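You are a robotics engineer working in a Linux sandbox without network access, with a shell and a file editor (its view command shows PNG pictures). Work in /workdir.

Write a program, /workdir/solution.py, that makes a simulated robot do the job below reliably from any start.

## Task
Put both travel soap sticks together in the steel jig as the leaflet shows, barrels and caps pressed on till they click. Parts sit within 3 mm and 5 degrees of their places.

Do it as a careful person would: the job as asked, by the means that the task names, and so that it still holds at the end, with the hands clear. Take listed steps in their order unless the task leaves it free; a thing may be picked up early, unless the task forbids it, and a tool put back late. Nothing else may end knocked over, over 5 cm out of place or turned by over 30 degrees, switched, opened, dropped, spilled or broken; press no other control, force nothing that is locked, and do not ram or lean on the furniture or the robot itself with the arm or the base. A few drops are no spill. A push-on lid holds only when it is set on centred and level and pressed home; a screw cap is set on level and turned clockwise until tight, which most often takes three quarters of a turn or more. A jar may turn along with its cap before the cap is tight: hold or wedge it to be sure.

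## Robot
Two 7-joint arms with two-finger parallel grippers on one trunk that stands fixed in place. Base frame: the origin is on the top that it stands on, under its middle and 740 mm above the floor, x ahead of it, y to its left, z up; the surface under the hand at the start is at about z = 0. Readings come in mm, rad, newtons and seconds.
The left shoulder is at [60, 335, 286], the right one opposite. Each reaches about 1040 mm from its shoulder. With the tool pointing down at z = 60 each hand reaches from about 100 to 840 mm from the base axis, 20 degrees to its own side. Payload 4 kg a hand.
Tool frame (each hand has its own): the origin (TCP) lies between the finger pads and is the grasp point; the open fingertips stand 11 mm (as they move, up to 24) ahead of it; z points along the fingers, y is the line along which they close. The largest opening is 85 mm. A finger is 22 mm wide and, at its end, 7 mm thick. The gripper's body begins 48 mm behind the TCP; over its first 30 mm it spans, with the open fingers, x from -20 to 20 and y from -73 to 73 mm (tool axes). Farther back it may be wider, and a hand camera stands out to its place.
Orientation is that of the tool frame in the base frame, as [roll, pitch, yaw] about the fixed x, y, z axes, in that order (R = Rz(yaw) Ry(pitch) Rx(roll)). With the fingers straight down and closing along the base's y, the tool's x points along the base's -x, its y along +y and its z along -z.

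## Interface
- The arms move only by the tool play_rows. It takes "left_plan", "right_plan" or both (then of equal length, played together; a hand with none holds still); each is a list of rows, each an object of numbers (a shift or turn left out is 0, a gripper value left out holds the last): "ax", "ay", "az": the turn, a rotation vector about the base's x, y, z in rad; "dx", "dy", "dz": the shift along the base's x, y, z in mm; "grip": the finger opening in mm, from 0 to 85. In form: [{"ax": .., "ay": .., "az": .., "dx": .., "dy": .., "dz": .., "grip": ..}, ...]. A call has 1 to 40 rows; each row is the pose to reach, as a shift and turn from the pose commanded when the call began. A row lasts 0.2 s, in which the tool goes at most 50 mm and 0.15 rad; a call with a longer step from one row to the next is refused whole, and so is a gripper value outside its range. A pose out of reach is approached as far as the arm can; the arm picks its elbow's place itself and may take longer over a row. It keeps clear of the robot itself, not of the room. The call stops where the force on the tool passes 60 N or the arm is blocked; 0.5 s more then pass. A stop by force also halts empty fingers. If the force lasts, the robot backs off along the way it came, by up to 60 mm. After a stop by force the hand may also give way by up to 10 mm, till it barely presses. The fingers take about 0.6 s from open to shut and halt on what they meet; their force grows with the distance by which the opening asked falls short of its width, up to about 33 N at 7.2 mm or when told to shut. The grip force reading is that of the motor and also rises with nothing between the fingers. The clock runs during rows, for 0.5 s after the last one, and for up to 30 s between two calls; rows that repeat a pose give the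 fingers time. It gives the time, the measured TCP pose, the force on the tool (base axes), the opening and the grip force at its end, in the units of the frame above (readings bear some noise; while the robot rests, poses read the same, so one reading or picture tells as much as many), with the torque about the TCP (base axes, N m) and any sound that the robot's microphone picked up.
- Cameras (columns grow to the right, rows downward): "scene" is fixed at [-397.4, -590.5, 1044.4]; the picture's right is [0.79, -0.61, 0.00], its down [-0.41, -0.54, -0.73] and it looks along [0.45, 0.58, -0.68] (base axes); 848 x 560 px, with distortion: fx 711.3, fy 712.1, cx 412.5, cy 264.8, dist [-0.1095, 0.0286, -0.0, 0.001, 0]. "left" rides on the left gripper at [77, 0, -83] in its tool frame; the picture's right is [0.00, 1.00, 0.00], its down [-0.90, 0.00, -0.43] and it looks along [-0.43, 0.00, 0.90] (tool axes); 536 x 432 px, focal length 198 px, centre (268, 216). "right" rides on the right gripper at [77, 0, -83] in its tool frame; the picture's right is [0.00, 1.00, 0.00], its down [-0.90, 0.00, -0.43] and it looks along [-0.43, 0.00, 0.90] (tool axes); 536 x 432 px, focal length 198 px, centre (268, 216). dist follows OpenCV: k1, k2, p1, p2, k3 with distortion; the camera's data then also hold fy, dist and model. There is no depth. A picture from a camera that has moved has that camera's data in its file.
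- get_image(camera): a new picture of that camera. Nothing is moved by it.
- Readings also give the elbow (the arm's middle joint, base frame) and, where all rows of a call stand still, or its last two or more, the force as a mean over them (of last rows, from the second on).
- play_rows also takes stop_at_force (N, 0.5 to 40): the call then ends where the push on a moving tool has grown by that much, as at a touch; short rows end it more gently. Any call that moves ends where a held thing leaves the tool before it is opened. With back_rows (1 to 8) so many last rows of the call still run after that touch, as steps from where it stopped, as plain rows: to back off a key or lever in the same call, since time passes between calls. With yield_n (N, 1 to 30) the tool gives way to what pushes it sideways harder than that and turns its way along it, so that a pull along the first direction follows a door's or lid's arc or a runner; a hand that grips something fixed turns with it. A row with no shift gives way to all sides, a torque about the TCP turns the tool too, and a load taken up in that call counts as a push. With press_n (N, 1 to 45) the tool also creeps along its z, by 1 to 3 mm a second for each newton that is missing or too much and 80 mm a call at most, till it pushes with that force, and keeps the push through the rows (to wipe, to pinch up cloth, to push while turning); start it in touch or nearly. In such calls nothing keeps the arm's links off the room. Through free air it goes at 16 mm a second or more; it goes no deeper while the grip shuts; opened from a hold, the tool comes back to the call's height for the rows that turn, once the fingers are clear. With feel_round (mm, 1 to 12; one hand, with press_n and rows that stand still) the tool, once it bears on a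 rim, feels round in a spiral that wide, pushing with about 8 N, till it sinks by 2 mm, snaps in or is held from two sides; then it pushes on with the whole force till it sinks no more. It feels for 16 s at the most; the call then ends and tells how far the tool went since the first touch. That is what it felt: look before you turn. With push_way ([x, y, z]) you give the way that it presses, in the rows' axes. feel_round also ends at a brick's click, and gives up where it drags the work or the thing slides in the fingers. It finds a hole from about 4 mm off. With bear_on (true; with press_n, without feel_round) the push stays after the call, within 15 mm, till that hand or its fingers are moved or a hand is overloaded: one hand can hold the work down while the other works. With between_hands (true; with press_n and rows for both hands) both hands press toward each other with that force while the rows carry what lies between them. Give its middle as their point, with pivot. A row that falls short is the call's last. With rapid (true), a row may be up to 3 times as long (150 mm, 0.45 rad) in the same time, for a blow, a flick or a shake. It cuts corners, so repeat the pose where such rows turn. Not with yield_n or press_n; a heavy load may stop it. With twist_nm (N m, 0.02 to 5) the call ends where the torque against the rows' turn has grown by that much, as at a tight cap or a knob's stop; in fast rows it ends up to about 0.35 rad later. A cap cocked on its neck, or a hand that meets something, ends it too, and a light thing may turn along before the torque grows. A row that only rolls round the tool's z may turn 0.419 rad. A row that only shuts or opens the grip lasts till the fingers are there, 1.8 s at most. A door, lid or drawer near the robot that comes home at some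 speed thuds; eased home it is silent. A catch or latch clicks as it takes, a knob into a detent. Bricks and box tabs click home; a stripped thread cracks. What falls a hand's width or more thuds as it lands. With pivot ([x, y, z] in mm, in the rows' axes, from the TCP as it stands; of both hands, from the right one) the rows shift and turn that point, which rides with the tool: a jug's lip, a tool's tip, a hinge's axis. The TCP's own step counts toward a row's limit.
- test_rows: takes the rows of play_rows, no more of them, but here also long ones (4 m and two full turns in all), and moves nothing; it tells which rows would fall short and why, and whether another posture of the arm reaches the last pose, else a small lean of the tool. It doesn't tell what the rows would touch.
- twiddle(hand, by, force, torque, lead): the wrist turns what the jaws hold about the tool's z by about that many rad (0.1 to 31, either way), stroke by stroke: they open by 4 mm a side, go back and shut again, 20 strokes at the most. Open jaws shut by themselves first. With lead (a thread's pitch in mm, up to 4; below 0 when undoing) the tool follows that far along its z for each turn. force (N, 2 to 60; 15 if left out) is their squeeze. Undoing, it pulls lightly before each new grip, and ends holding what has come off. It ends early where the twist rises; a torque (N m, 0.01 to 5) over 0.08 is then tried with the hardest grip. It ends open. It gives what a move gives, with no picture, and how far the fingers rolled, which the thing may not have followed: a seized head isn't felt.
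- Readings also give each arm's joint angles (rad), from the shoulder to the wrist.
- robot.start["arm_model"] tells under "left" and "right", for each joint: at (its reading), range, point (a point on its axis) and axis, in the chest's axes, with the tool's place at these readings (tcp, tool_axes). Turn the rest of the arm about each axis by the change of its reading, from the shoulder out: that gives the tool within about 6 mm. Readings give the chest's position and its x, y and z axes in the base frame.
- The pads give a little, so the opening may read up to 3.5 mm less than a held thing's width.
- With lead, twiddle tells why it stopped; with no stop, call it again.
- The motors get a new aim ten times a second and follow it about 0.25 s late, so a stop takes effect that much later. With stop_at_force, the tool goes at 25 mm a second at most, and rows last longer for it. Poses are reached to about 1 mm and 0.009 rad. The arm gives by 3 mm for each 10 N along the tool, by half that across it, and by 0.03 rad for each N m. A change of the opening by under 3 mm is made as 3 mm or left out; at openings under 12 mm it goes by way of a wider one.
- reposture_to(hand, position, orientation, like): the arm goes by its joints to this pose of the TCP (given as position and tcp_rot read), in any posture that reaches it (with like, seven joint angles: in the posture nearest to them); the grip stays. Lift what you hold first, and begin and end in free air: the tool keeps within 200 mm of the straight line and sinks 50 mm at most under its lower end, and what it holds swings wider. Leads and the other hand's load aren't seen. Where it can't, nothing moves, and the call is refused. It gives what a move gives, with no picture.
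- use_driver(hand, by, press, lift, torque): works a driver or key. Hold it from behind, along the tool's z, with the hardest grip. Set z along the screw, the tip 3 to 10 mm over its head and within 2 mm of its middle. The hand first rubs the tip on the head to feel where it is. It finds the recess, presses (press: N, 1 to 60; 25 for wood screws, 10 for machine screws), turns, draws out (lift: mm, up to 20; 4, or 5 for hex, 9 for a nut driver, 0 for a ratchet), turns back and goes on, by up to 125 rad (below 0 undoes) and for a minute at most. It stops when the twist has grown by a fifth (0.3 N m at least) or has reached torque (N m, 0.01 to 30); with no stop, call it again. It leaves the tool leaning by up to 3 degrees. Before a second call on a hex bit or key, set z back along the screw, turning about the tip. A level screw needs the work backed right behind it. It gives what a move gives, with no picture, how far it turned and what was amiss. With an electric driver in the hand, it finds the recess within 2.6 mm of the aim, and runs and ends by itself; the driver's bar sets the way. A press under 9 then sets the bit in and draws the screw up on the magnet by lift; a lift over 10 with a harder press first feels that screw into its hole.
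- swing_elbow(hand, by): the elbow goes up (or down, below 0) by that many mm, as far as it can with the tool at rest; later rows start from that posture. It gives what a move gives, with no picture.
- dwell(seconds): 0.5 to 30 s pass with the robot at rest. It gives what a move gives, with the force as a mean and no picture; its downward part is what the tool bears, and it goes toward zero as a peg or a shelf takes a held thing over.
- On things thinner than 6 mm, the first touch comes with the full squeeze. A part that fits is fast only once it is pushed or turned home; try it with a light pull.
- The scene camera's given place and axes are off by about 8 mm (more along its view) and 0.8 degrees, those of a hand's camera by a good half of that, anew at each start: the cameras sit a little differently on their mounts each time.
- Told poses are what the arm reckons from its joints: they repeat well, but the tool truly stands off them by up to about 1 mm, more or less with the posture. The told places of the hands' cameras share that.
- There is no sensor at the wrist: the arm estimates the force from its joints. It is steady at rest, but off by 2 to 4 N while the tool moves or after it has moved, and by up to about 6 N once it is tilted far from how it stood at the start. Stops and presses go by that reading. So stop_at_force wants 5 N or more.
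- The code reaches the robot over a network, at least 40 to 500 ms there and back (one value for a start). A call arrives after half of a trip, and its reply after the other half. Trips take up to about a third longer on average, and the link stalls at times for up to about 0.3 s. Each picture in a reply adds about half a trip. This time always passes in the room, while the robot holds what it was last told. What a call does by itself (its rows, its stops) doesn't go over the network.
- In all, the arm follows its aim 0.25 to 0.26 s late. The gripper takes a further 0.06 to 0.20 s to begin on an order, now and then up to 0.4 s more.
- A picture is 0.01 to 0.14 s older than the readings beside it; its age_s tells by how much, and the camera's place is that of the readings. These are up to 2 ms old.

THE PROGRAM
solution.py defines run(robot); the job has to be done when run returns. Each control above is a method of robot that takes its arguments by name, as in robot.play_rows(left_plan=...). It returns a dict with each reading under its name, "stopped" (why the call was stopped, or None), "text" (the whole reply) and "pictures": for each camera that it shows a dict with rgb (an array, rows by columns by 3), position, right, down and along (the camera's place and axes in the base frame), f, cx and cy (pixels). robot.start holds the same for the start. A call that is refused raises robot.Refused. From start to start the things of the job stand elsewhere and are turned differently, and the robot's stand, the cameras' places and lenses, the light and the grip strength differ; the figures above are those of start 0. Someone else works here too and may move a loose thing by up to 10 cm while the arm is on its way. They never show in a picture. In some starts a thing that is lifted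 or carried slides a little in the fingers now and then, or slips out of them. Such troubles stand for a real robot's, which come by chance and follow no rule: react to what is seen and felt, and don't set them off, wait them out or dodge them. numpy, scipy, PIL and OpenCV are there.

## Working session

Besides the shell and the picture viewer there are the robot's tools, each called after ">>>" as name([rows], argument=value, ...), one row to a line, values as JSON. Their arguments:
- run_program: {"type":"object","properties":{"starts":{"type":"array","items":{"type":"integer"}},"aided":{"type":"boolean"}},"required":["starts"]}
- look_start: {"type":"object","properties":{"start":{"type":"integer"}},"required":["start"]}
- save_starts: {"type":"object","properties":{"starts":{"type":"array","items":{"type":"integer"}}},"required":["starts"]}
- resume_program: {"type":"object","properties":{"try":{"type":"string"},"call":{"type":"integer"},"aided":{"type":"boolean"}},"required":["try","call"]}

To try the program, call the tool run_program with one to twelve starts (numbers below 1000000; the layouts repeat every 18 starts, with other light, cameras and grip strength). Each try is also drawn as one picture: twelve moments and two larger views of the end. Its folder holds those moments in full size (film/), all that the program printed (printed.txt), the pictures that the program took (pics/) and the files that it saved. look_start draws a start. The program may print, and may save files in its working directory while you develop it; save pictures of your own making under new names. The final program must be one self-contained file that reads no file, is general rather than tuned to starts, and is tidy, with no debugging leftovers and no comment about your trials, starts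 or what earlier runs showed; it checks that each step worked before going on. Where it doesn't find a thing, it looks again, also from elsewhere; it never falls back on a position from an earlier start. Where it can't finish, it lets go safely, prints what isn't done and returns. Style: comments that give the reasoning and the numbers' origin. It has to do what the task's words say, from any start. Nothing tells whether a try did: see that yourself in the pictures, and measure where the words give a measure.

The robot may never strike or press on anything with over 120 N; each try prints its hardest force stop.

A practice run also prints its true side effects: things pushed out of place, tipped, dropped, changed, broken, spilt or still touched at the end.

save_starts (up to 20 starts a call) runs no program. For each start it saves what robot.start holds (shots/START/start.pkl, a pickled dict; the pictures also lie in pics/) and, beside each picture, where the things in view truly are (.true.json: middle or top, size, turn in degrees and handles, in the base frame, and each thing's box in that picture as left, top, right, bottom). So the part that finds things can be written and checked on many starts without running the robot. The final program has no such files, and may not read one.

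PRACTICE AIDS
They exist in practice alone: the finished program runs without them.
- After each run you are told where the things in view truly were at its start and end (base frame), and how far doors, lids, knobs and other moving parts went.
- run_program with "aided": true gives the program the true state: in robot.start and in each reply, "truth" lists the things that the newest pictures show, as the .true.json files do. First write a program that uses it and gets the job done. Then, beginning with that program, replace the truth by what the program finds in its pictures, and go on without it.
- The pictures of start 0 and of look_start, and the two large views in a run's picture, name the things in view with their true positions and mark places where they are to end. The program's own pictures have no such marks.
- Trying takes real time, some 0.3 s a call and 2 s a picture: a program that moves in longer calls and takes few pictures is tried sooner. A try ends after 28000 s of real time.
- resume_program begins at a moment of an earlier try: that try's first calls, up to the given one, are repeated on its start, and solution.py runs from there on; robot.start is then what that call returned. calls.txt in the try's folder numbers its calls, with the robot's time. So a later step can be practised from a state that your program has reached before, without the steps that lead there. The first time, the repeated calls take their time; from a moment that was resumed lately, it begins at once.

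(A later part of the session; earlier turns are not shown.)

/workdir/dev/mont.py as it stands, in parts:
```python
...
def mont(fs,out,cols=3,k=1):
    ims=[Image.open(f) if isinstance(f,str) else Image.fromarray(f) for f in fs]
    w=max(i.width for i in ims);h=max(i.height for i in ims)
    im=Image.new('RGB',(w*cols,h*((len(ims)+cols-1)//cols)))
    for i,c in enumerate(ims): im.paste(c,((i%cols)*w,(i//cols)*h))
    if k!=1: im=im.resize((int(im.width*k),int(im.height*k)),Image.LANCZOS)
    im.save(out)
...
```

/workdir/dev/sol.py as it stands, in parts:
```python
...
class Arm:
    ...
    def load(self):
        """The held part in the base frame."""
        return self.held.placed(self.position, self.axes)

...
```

>>> run_program(starts=[80019,80020,80021,80022,80023,80024,80025,80026,80027])

```text
start 80019: the program ran to its end; ended at 571 s after 296 calls; force stops 0; side effects: none; picture: runs/037_start80019/film.png
truly, at the start (base frame, mm): steel jig middle [244.0, 88.0, 10.0], turned -17.0 degrees; purple case foot middle [31.0, 163.0, 12.0], turned 82.0 degrees; purple soap stick middle [232.0, 428.0, 35.0], turned -124.0 degrees; green case foot middle [184.0, -78.0, 12.0], turned -166.0 degrees; green soap stick middle [331.0, -36.0, 35.0], turned -80.0 degrees; purple case barrel middle [241.0, 234.0, 30.0], turned -121.0 degrees; purple case cap middle [26.0, -122.0, 20.0], turned 169.0 degrees; green case barrel middle [98.0, -43.0, 30.0], turned 48.0 degrees; green case cap middle [277.0, 311.0, 20.0], turned -28.0 degrees; soap stick leaflet middle [514.0, 76.0, 133.0], turned -87.0 degrees
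truly, at the end (base frame, mm): steel jig middle [244.0, 88.0, 10.0], turned -17.0 degrees; purple case foot middle [195.0, 103.0, 26.0], turned 82.0 degrees; green case foot middle [294.0, 73.0, 26.0], turned -165.0 degrees; purple case barrel middle [195.0, 103.0, 61.0], turned -120.0 degrees; purple case cap middle [195.0, 103.0, 93.0], turned 168.0 degrees; green case barrel middle [294.0, 73.0, 61.0], turned 59.0 degrees; green case cap middle [293.0, 73.0, 93.0], turned -29.0 degrees
Setback: the green foot is no longer where it was.
Both soap sticks are put together; barrels and caps clicked home.

start 80020: the program ran to its end; ended at 639 s after 299 calls; force stops 0; side effects: none; picture: runs/037_start80020/film.png
truly, at the start (base frame, mm): steel jig middle [330.0, -20.0, 10.0], turned 88.0 degrees; purple case foot middle [87.0, 29.0, 12.0], turned -12.0 degrees; purple soap stick middle [168.0, 130.0, 35.0], turned -78.0 degrees; green case foot middle [259.0, -175.0, 12.0], turned -69.0 degrees; green soap stick middle [202.0, -139.0, 35.0], turned 84.0 degrees; purple case barrel middle [271.0, -322.0, 30.0], turned 26.0 degrees; purple case cap middle [15.0, -190.0, 20.0], turned -156.0 degrees; green case barrel middle [252.0, 158.0, 30.0], turned -112.0 degrees; green case cap middle [179.0, 27.0, 20.0], turned -177.0 degrees; soap stick leaflet middle [500.0, -195.0, 133.0], turned -90.0 degrees
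truly, at the end (base frame, mm): steel jig middle [330.0, -20.0, 10.0], turned 88.0 degrees; purple case foot middle [329.0, -72.0, 26.0], turned 3.0 degrees; green case foot middle [332.0, 33.0, 26.0], turned -70.0 degrees; purple case barrel middle [329.0, -72.0, 61.0], turned 10.0 degrees; purple case cap middle [329.0, -72.0, 93.0], turned -157.0 degrees; green case barrel middle [332.0, 33.0, 61.0], turned -111.0 degrees; green case cap middle [332.0, 33.0, 93.0], turned -178.0 degrees
Setback: the purple barrel is no longer where it was.
Both soap sticks are put together; barrels and caps clicked home.

start 80021: the program ran to its end; ended at 588 s after 291 calls; force stops 0; side effects: none; picture: runs/037_start80021/film.png
truly, at the start (base frame, mm): steel jig middle [215.0, -92.0, 10.0], turned -89.0 degrees; purple case foot middle [103.0, 50.0, 12.0], turned -2.0 degrees; purple soap stick middle [217.0, 162.0, 35.0], turned 91.0 degrees; green case foot middle [233.0, -386.0, 12.0], turned 28.0 degrees; green soap stick middle [202.0, -280.0, 35.0], turned 39.0 degrees; purple case barrel middle [31.0, -101.0, 30.0], turned 166.0 degrees; purple case cap middle [99.0, -192.0, 20.0], turned -105.0 degrees; green case barrel middle [331.0, -135.0, 30.0], turned -111.0 degrees; green case cap middle [189.0, 57.0, 20.0], turned 89.0 degrees; soap stick leaflet middle [525.0, -91.0, 133.0], turned -88.0 degrees
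truly, at the end (base frame, mm): steel jig middle [215.0, -92.0, 10.0], turned -89.0 degrees; purple case foot middle [215.0, -41.0, 26.0], turned -2.0 degrees; green case foot middle [216.0, -145.0, 26.0], turned 29.0 degrees; purple case barrel middle [215.0, -41.0, 61.0], turned 166.0 degrees; purple case cap middle [215.0, -41.0, 93.0], turned -103.0 degrees; green case barrel middle [216.0, -145.0, 61.0], turned -108.0 degrees; green case cap middle [216.0, -145.0, 93.0], turned 89.0 degrees
Setback: the purple cap is no longer where it was.
Both soap sticks are put together; barrels and caps clicked home.

start 80022: the program ran to its end; ended at 817 s after 367 calls; force stops 0; side effects: none; picture: runs/037_start80022/film.png
truly, at the start (base frame, mm): steel jig middle [189.0, -96.0, 10.0], turned 80.0 degrees; purple case foot middle [238.0, 217.0, 12.0], turned 118.0 degrees; purple soap stick middle [204.0, 93.0, 35.0], turned -40.0 degrees; green case foot middle [374.0, -204.0, 12.0], turned 87.0 degrees; green soap stick middle [78.0, -49.0, 35.0], turned -170.0 degrees; purple case barrel middle [38.0, 93.0, 30.0], turned -161.0 degrees; purple case cap middle [24.0, -187.0, 20.0], turned 31.0 degrees; green case barrel middle [168.0, 259.0, 30.0], turned 94.0 degrees; green case cap middle [277.0, 140.0, 20.0], turned -68.0 degrees; soap stick leaflet middle [497.0, 118.0, 133.0], turned -95.0 degrees
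truly, at the end (base frame, mm): steel jig middle [189.0, -96.0, 10.0], turned 80.0 degrees; purple case foot middle [180.0, -148.0, 26.0], turned 118.0 degrees; green case foot middle [199.0, -44.0, 26.0], turned 87.0 degrees; purple case barrel middle [180.0, -148.0, 61.0], turned -161.0 degrees; purple case cap middle [180.0, -148.0, 93.0], turned 31.0 degrees; green case barrel middle [199.0, -44.0, 61.0], turned 124.0 degrees; green case cap middle [199.0, -44.0, 93.0], turned -68.0 degrees
Setback: the green barrel is no longer where it was.
Setback: the green barrel slipped out of the fingers.
Both soap sticks are put together; barrels and caps clicked home.

start 80023: the program ran to its end; ended at 589 s after 288 calls; force stops 0; side effects: none; picture: runs/037_start80023/film.png
truly, at the start (base frame, mm): steel jig middle [198.0, 150.0, 10.0], turned -90.0 degrees; purple case foot middle [85.0, 68.0, 12.0], turned -29.0 degrees; purple soap stick middle [183.0, 326.0, 35.0], turned -126.0 degrees; green case foot middle [90.0, 159.0, 12.0], turned 111.0 degrees; green soap stick middle [208.0, -13.0, 35.0], turned -87.0 degrees; purple case barrel middle [369.0, -103.0, 30.0], turned -155.0 degrees; purple case cap middle [71.0, -116.0, 20.0], turned -49.0 degrees; green case barrel middle [252.0, 381.0, 30.0], turned 140.0 degrees; green case cap middle [302.0, 234.0, 20.0], turned 176.0 degrees; soap stick leaflet middle [482.0, 202.0, 133.0], turned -97.0 degrees
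truly, at the end (base frame, mm): steel jig middle [198.0, 150.0, 10.0], turned -90.0 degrees; purple case foot middle [197.0, 202.0, 26.0], turned -26.0 degrees; green case foot middle [198.0, 99.0, 26.0], turned 114.0 degrees; purple case barrel middle [197.0, 202.0, 61.0], turned -153.0 degrees; purple case cap middle [198.0, 202.0, 93.0], turned -19.0 degrees; green case barrel middle [198.0, 99.0, 61.0], turned 124.0 degrees; green case cap middle [198.0, 99.0, 93.0], turned 176.0 degrees
Setback: the green foot is no longer where it was.
Both soap sticks are put together; barrels and caps clicked home.

start 80024: the program ran to its end; ended at 615 s after 291 calls; force stops 0; side effects: none; picture: runs/037_start80024/film.png
truly, at the start (base frame, mm): steel jig middle [61.0, -180.0, 10.0], turned -178.0 degrees; purple case foot middle [357.0, -38.0, 12.0], turned -146.0 degrees; purple soap stick middle [6.0, 174.0, 35.0], turned -42.0 degrees; green case foot middle [208.0, -105.0, 12.0], turned -64.0 degrees; green soap stick middle [129.0, -260.0, 35.0], turned 159.0 degrees; purple case barrel middle [285.0, -196.0, 30.0], turned -174.0 degrees; purple case cap middle [300.0, -277.0, 20.0], turned 28.0 degrees; green case barrel middle [355.0, -150.0, 30.0], turned 114.0 degrees; green case cap middle [213.0, 252.0, 20.0], turned 129.0 degrees; soap stick leaflet middle [527.0, -81.0, 133.0], turned -92.0 degrees
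truly, at the end (base frame, mm): steel jig middle [61.0, -180.0, 10.0], turned -178.0 degrees; purple case foot middle [113.0, -179.0, 26.0], turned -146.0 degrees; green case foot middle [10.0, -182.0, 26.0], turned -110.0 degrees; purple case barrel middle [113.0, -179.0, 61.0], turned -159.0 degrees; purple case cap middle [113.0, -179.0, 93.0], turned 64.0 degrees; green case barrel middle [10.0, -182.0, 61.0], turned 84.0 degrees; green case cap middle [10.0, -182.0, 93.0], turned -170.0 degrees
Setback: the purple cap is no longer where it was.
Both soap sticks are put together; barrels and caps clicked home.

start 80025: the program ran to its end; ended at 494 s after 247 calls; force stops 0; side effects: none; picture: runs/037_start80025/film.png
truly, at the start (base frame, mm): steel jig middle [123.0, -71.0, 10.0], turned 96.0 degrees; purple case foot middle [226.0, 100.0, 12.0], turned 154.0 degrees; purple soap stick middle [194.0, 222.0, 35.0], turned 138.0 degrees; green case foot middle [60.0, -218.0, 12.0], turned -93.0 degrees; green soap stick middle [191.0, -213.0, 35.0], turned 138.0 degrees; purple case barrel middle [269.0, -331.0, 30.0], turned -148.0 degrees; purple case cap middle [273.0, -218.0, 20.0], turned -98.0 degrees; green case barrel middle [19.0, -109.0, 30.0], turned -123.0 degrees; green case cap middle [230.0, -21.0, 20.0], turned 95.0 degrees; soap stick leaflet middle [436.0, -113.0, 133.0], turned -89.0 degrees
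truly, at the end (base frame, mm): steel jig middle [123.0, -71.0, 10.0], turned 96.0 degrees; purple case foot middle [128.0, -123.0, 26.0], turned 155.0 degrees; green case foot middle [119.0, -20.0, 26.0], turned -138.0 degrees; purple case barrel middle [128.0, -123.0, 61.0], turned -147.0 degrees; purple case cap middle [128.0, -123.0, 93.0], turned -97.0 degrees; green case barrel middle [119.0, -20.0, 61.0], turned -49.0 degrees; green case cap middle [119.0, -20.0, 93.0], turned 126.0 degrees
Both soap sticks are put together; barrels and caps clicked home.

start 80026: the program ran to its end; ended at 546 s after 259 calls; force stops 0; side effects: none; picture: runs/037_start80026/film.png
truly, at the start (base frame, mm): steel jig middle [106.0, 185.0, 10.0], turned 158.0 degrees; purple case foot middle [284.0, 320.0, 12.0], turned 54.0 degrees; purple soap stick middle [317.0, 140.0, 35.0], turned 86.0 degrees; green case foot middle [326.0, 56.0, 12.0], turned -106.0 degrees; green soap stick middle [74.0, -27.0, 35.0], turned 10.0 degrees; purple case barrel middle [131.0, -80.0, 30.0], turned 164.0 degrees; purple case cap middle [364.0, -26.0, 20.0], turned -16.0 degrees; green case barrel middle [352.0, 261.0, 30.0], turned 170.0 degrees; green case cap middle [245.0, 435.0, 20.0], turned -156.0 degrees; soap stick leaflet middle [524.0, 66.0, 133.0], turned -92.0 degrees
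truly, at the end (base frame, mm): steel jig middle [106.0, 185.0, 10.0], turned 158.0 degrees; purple case foot middle [154.0, 166.0, 26.0], turned 54.0 degrees; purple soap stick middle [154.0, 167.0, 72.0], turned 87.0 degrees; green case foot middle [58.0, 206.0, 26.0], turned 29.0 degrees; purple case barrel middle [154.0, 166.0, 61.0], turned 163.0 degrees; purple case cap middle [154.0, 166.0, 93.0], turned -18.0 degrees; green case barrel middle [58.0, 206.0, 61.0], turned -162.0 degrees; green case cap middle [58.0, 206.0, 93.0], turned 99.0 degrees
Both soap sticks are put together; barrels and caps clicked home.

start 80027: the program ran to its end; ended at 755 s after 300 calls; force stops 0; side effects: none; picture: runs/037_start80027/film.png
truly, at the start (base frame, mm): steel jig middle [328.0, -58.0, 10.0], turned -91.0 degrees; purple case foot middle [51.0, 123.0, 12.0], turned 75.0 degrees; purple soap stick middle [88.0, 250.0, 35.0], turned 82.0 degrees; green case foot middle [226.0, -18.0, 12.0], turned -56.0 degrees; green soap stick middle [182.0, 51.0, 35.0], turned 51.0 degrees; purple case barrel middle [208.0, 119.0, 30.0], turned -1.0 degrees; purple case cap middle [124.0, -164.0, 20.0], turned 149.0 degrees; green case barrel middle [151.0, -62.0, 30.0], turned -65.0 degrees; green case cap middle [239.0, 286.0, 20.0], turned 146.0 degrees; soap stick leaflet middle [498.0, 6.0, 133.0], turned -94.0 degrees
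truly, at the end (base frame, mm): steel jig middle [328.0, -58.0, 10.0], turned -91.0 degrees; purple case foot middle [330.0, -6.0, 26.0], turned 76.0 degrees; green case foot middle [326.0, -110.0, 26.0], turned -117.0 degrees; purple case barrel middle [330.0, -6.0, 61.0], turned -1.0 degrees; purple case cap middle [330.0, -6.0, 93.0], turned 149.0 degrees; green case barrel middle [326.0, -110.0, 61.0], turned -64.0 degrees; green case cap middle [326.0, -110.0, 93.0], turned 147.0 degrees
Setback: the green foot slipped out of the fingers.
Both soap sticks are put together; barrels and caps clicked home.
```

```bash
cd /workdir && ls runs/037_start80027/pics | tail -26 | tr '\n' ' '; tail -62 runs/037_start80027/calls.txt | grep -v test_rows | cut -c1-110; cat dev/mont.py
```

```text
273_right.json 273_right.png 275_right.json 275_right.png 280_right.json 280_right.png 287_right.json 287_right.png 290_right.json 290_right.png 302_right.json 302_right.png 304_right.json 304_right.png 309_right.json 309_right.png 316_right.json 316_right.png 326_left.json 326_left.png 328_left.json 328_left.png 334_left.json 334_left.png 340_left.json 340_left.png 240 600.9 s play_rows
241 601.4 s get_image
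242 605.3 s play_rows
243 606.9 s play_rows
244 615.9 s play_rows
245 617.5 s play_rows
246 618.6 s play_rows
247 619.1 s get_image
248 620.8 s play_rows
249 623.0 s play_rows
250 623.4 s get_image
252 629.5 s play_rows
253 630.6 s play_rows
254 631.8 s play_rows
255 638.3 s reposture_to
259 648.2 s play_rows
260 649.8 s play_rows
261 650.2 s get_image
262 655.3 s play_rows
263 655.7 s get_image
264 658.1 s play_rows
265 660.7 s play_rows
267 667.1 s play_rows
268 667.6 s get_image
269 671.6 s play_rows
270 673.2 s play_rows
271 680.5 s play_rows
272 681.9 s play_rows
273 684.0 s play_rows
274 684.5 s get_image
276 691.7 s play_rows
277 696.8 s reposture_to
278 698.2 s play_rows
279 699.6 s play_rows
283 709.1 s play_rows
284 709.5 s get_image
285 714.6 s play_rows
286 715.0 s get_image
287 717.4 s play_rows
288 720.0 s play_rows
290 724.8 s play_rows
291 725.2 s get_image
292 729.3 s play_rows
293 730.8 s play_rows
294 738.2 s play_rows
295 739.6 s play_rows
296 741.8 s play_rows
297 742.2 s get_image
299 750.0 s play_rows
300 754.8 s reposture_to
import sys
from PIL import Image
def mont(fs,out,cols=3,k=1):
    ims=[Image.open(f) if isinstance(f,str) else Image.fromarray(f) for f in fs]
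    w=max(i.width for i in ims);h=max(i.height for i in ims)
    im=Image.new('RGB',(w*cols,h*((len(ims)+cols-1)//cols)))
    for i,c in enumerate(ims): im.paste(c,((i%cols)*w,(i//cols)*h))
    if k!=1: im=im.resize((int(im.width*k),int(im.height*k)),Image.LANCZOS)
    im.save(out)
if __name__=='__main__': mont(sys.argv[2:],'/workdir/v.png',int(sys.argv[1]))
```

View /workdir/runs/036_start80018/film.png

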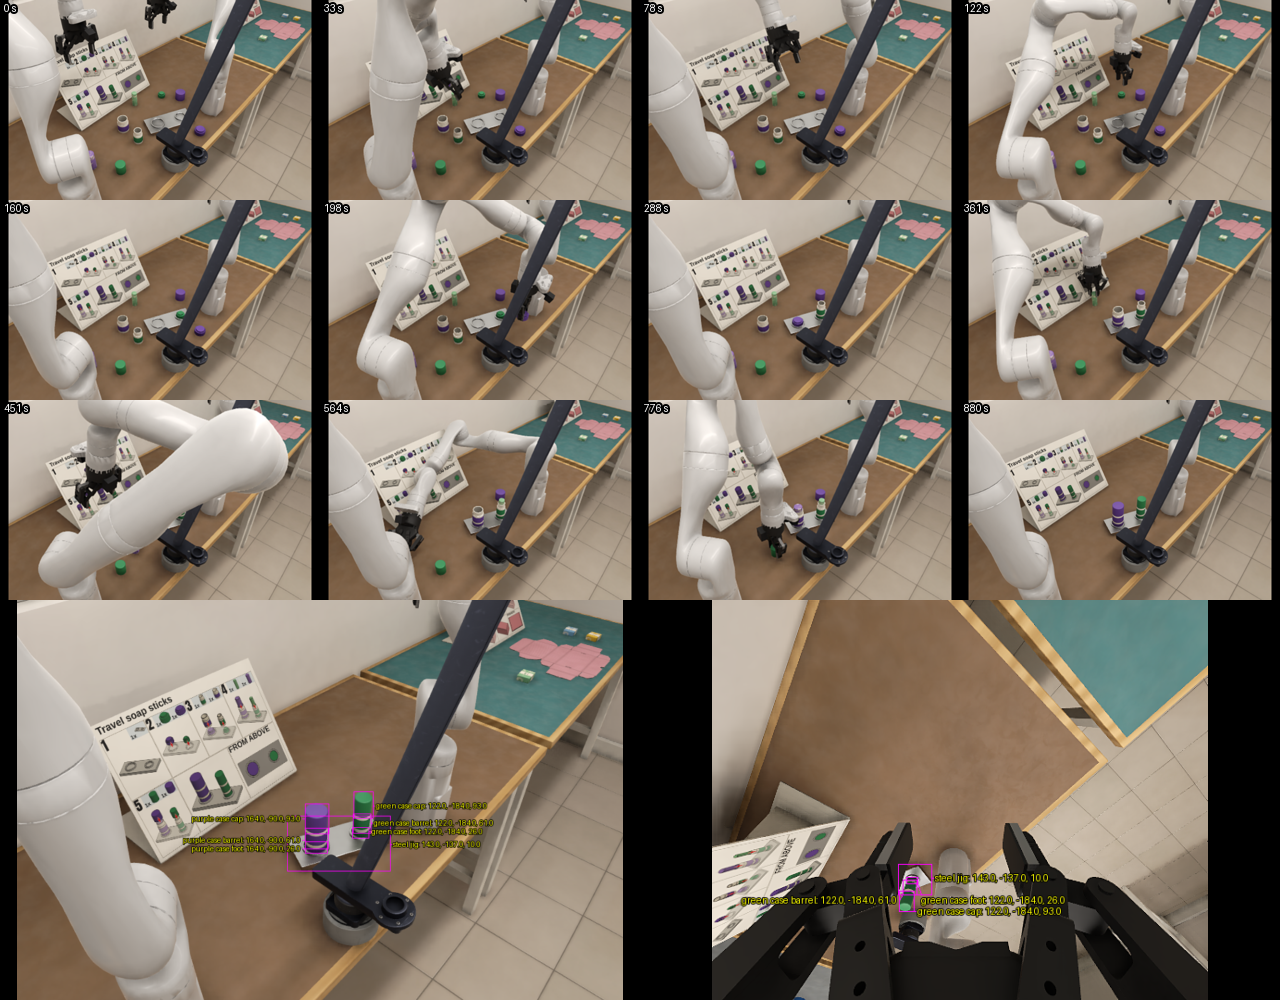

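```bash
cd /workdir && cat runs/037_start80027/pics/334_left.json; cat > /tmp/m.py <<'E'
import glob,json,numpy as np,cv2,sys
sys.path.insert(0,'/workdir/dev');from mont import mont
R={80010:((165,115),(61,115)),80011:((13,171),(117,177)),80012:((189,-83),(153,16)),80013:((290,-13),(198,-63)),80014:((198,-101),(199,2)),80015:((102,102),(103,-2)),80016:((246,-6),(165,-70)),80017:((223,-128),(257,-30)),80018:((122,-184),(164,-90)),80019:((294,73),(195,103)),80020:((332,33),(329,-72)),80021:((216,-145),(215,-41)),80022:((199,-44),(180,-148)),80023:((198,99),(197,202)),80024:((10,-182),(113,-179)),80025:((119,-20),(128,-123)),80026:((58,206),(154,166)),80027:((326,-110),(330,-6))}
out=[]
for s,rings in R.items():
    fs=sorted(glob.glob('/workdir/runs/03[67]_start%d/pics/*.png'%s))
    for c,(x,y) in zip('gp',rings):
        P=np.array([x,y,95.]);near=[]
        for f in fs:
            if 'scene' in f: continue
            j=json.load(open(f[:-3]+'json'));A=np.array([j[k] for k in('right','down','along')]);l=A@(P-j['position'])
            # tool axis passes near the stack
            tz=0.9*A[2]-0.43*A[1];tx=-0.43*A[2]-0.9*A[1];tcp=np.array(j['position'])-77*tx+83*tz
            if np.hypot(*(tcp-P)[:2])<62 and 130<tcp[2]<200 and abs(l[0])<12: near.append((f,np.array([j['cx'],j['cy']])+j['f']*l[:2]/l[2]))
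        f,p=near[-2];im=cv2.imread(f)[...,::-1];im=cv2.getRectSubPix(np.ascontiguousarray(im),(150,150),tuple(map(float,p)))
        cv2.putText(im,'%d %s'%(s,c),(2,12),0,.42,(255,255,0),1);out.append(im)
mont(out,'/tmp/sticks.png',8)
E
python3 /tmp/m.py
```

```text
{"position": [327.3, -84.1, 273.2], "right": [-1.0, -0.0008, -0.0058], "down": [-0.0032, 0.9042, 0.4269], "along": [0.0049, 0.4269, -0.9042], "f": 198.0, "cx": 268.0, "cy": 216.0, "age_s": 0.081}
```

View /tmp/sticks.png

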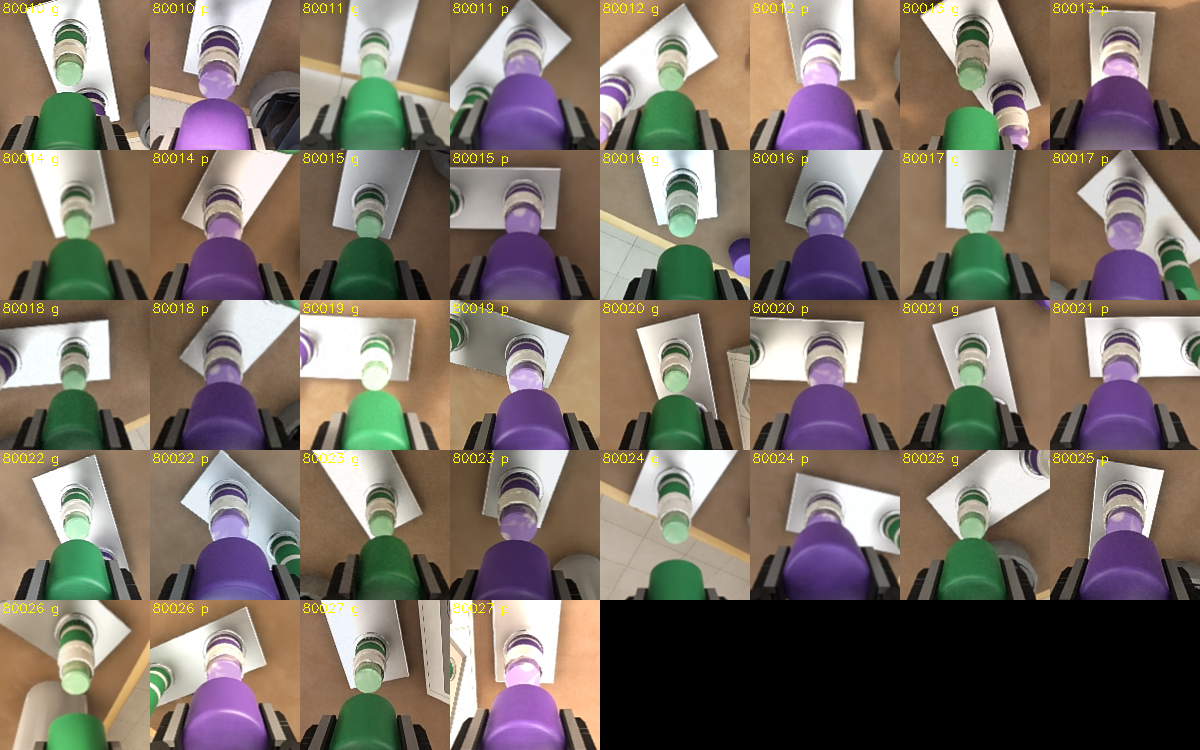

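```bash
cd /workdir && cmp solution.py runs/037_start80027/solution.py && cmp solution.py runs/036_start80010/solution.py && echo same; grep -nE "truth|open\(|pickle|imwrite|note\(|TODO|debug|trial|print\(" solution.py; grep -l slipped runs/03[67]_start*/printed.txt | wc -l; grep -l "no longer" runs/03[67]_start*/printed.txt | wc -l
```

```text
same
1683:                print(f"Setback: {trouble}.")
1693:    print(f"Not done: these parts are not fitted: {left_over}." if left_over
7
7
```

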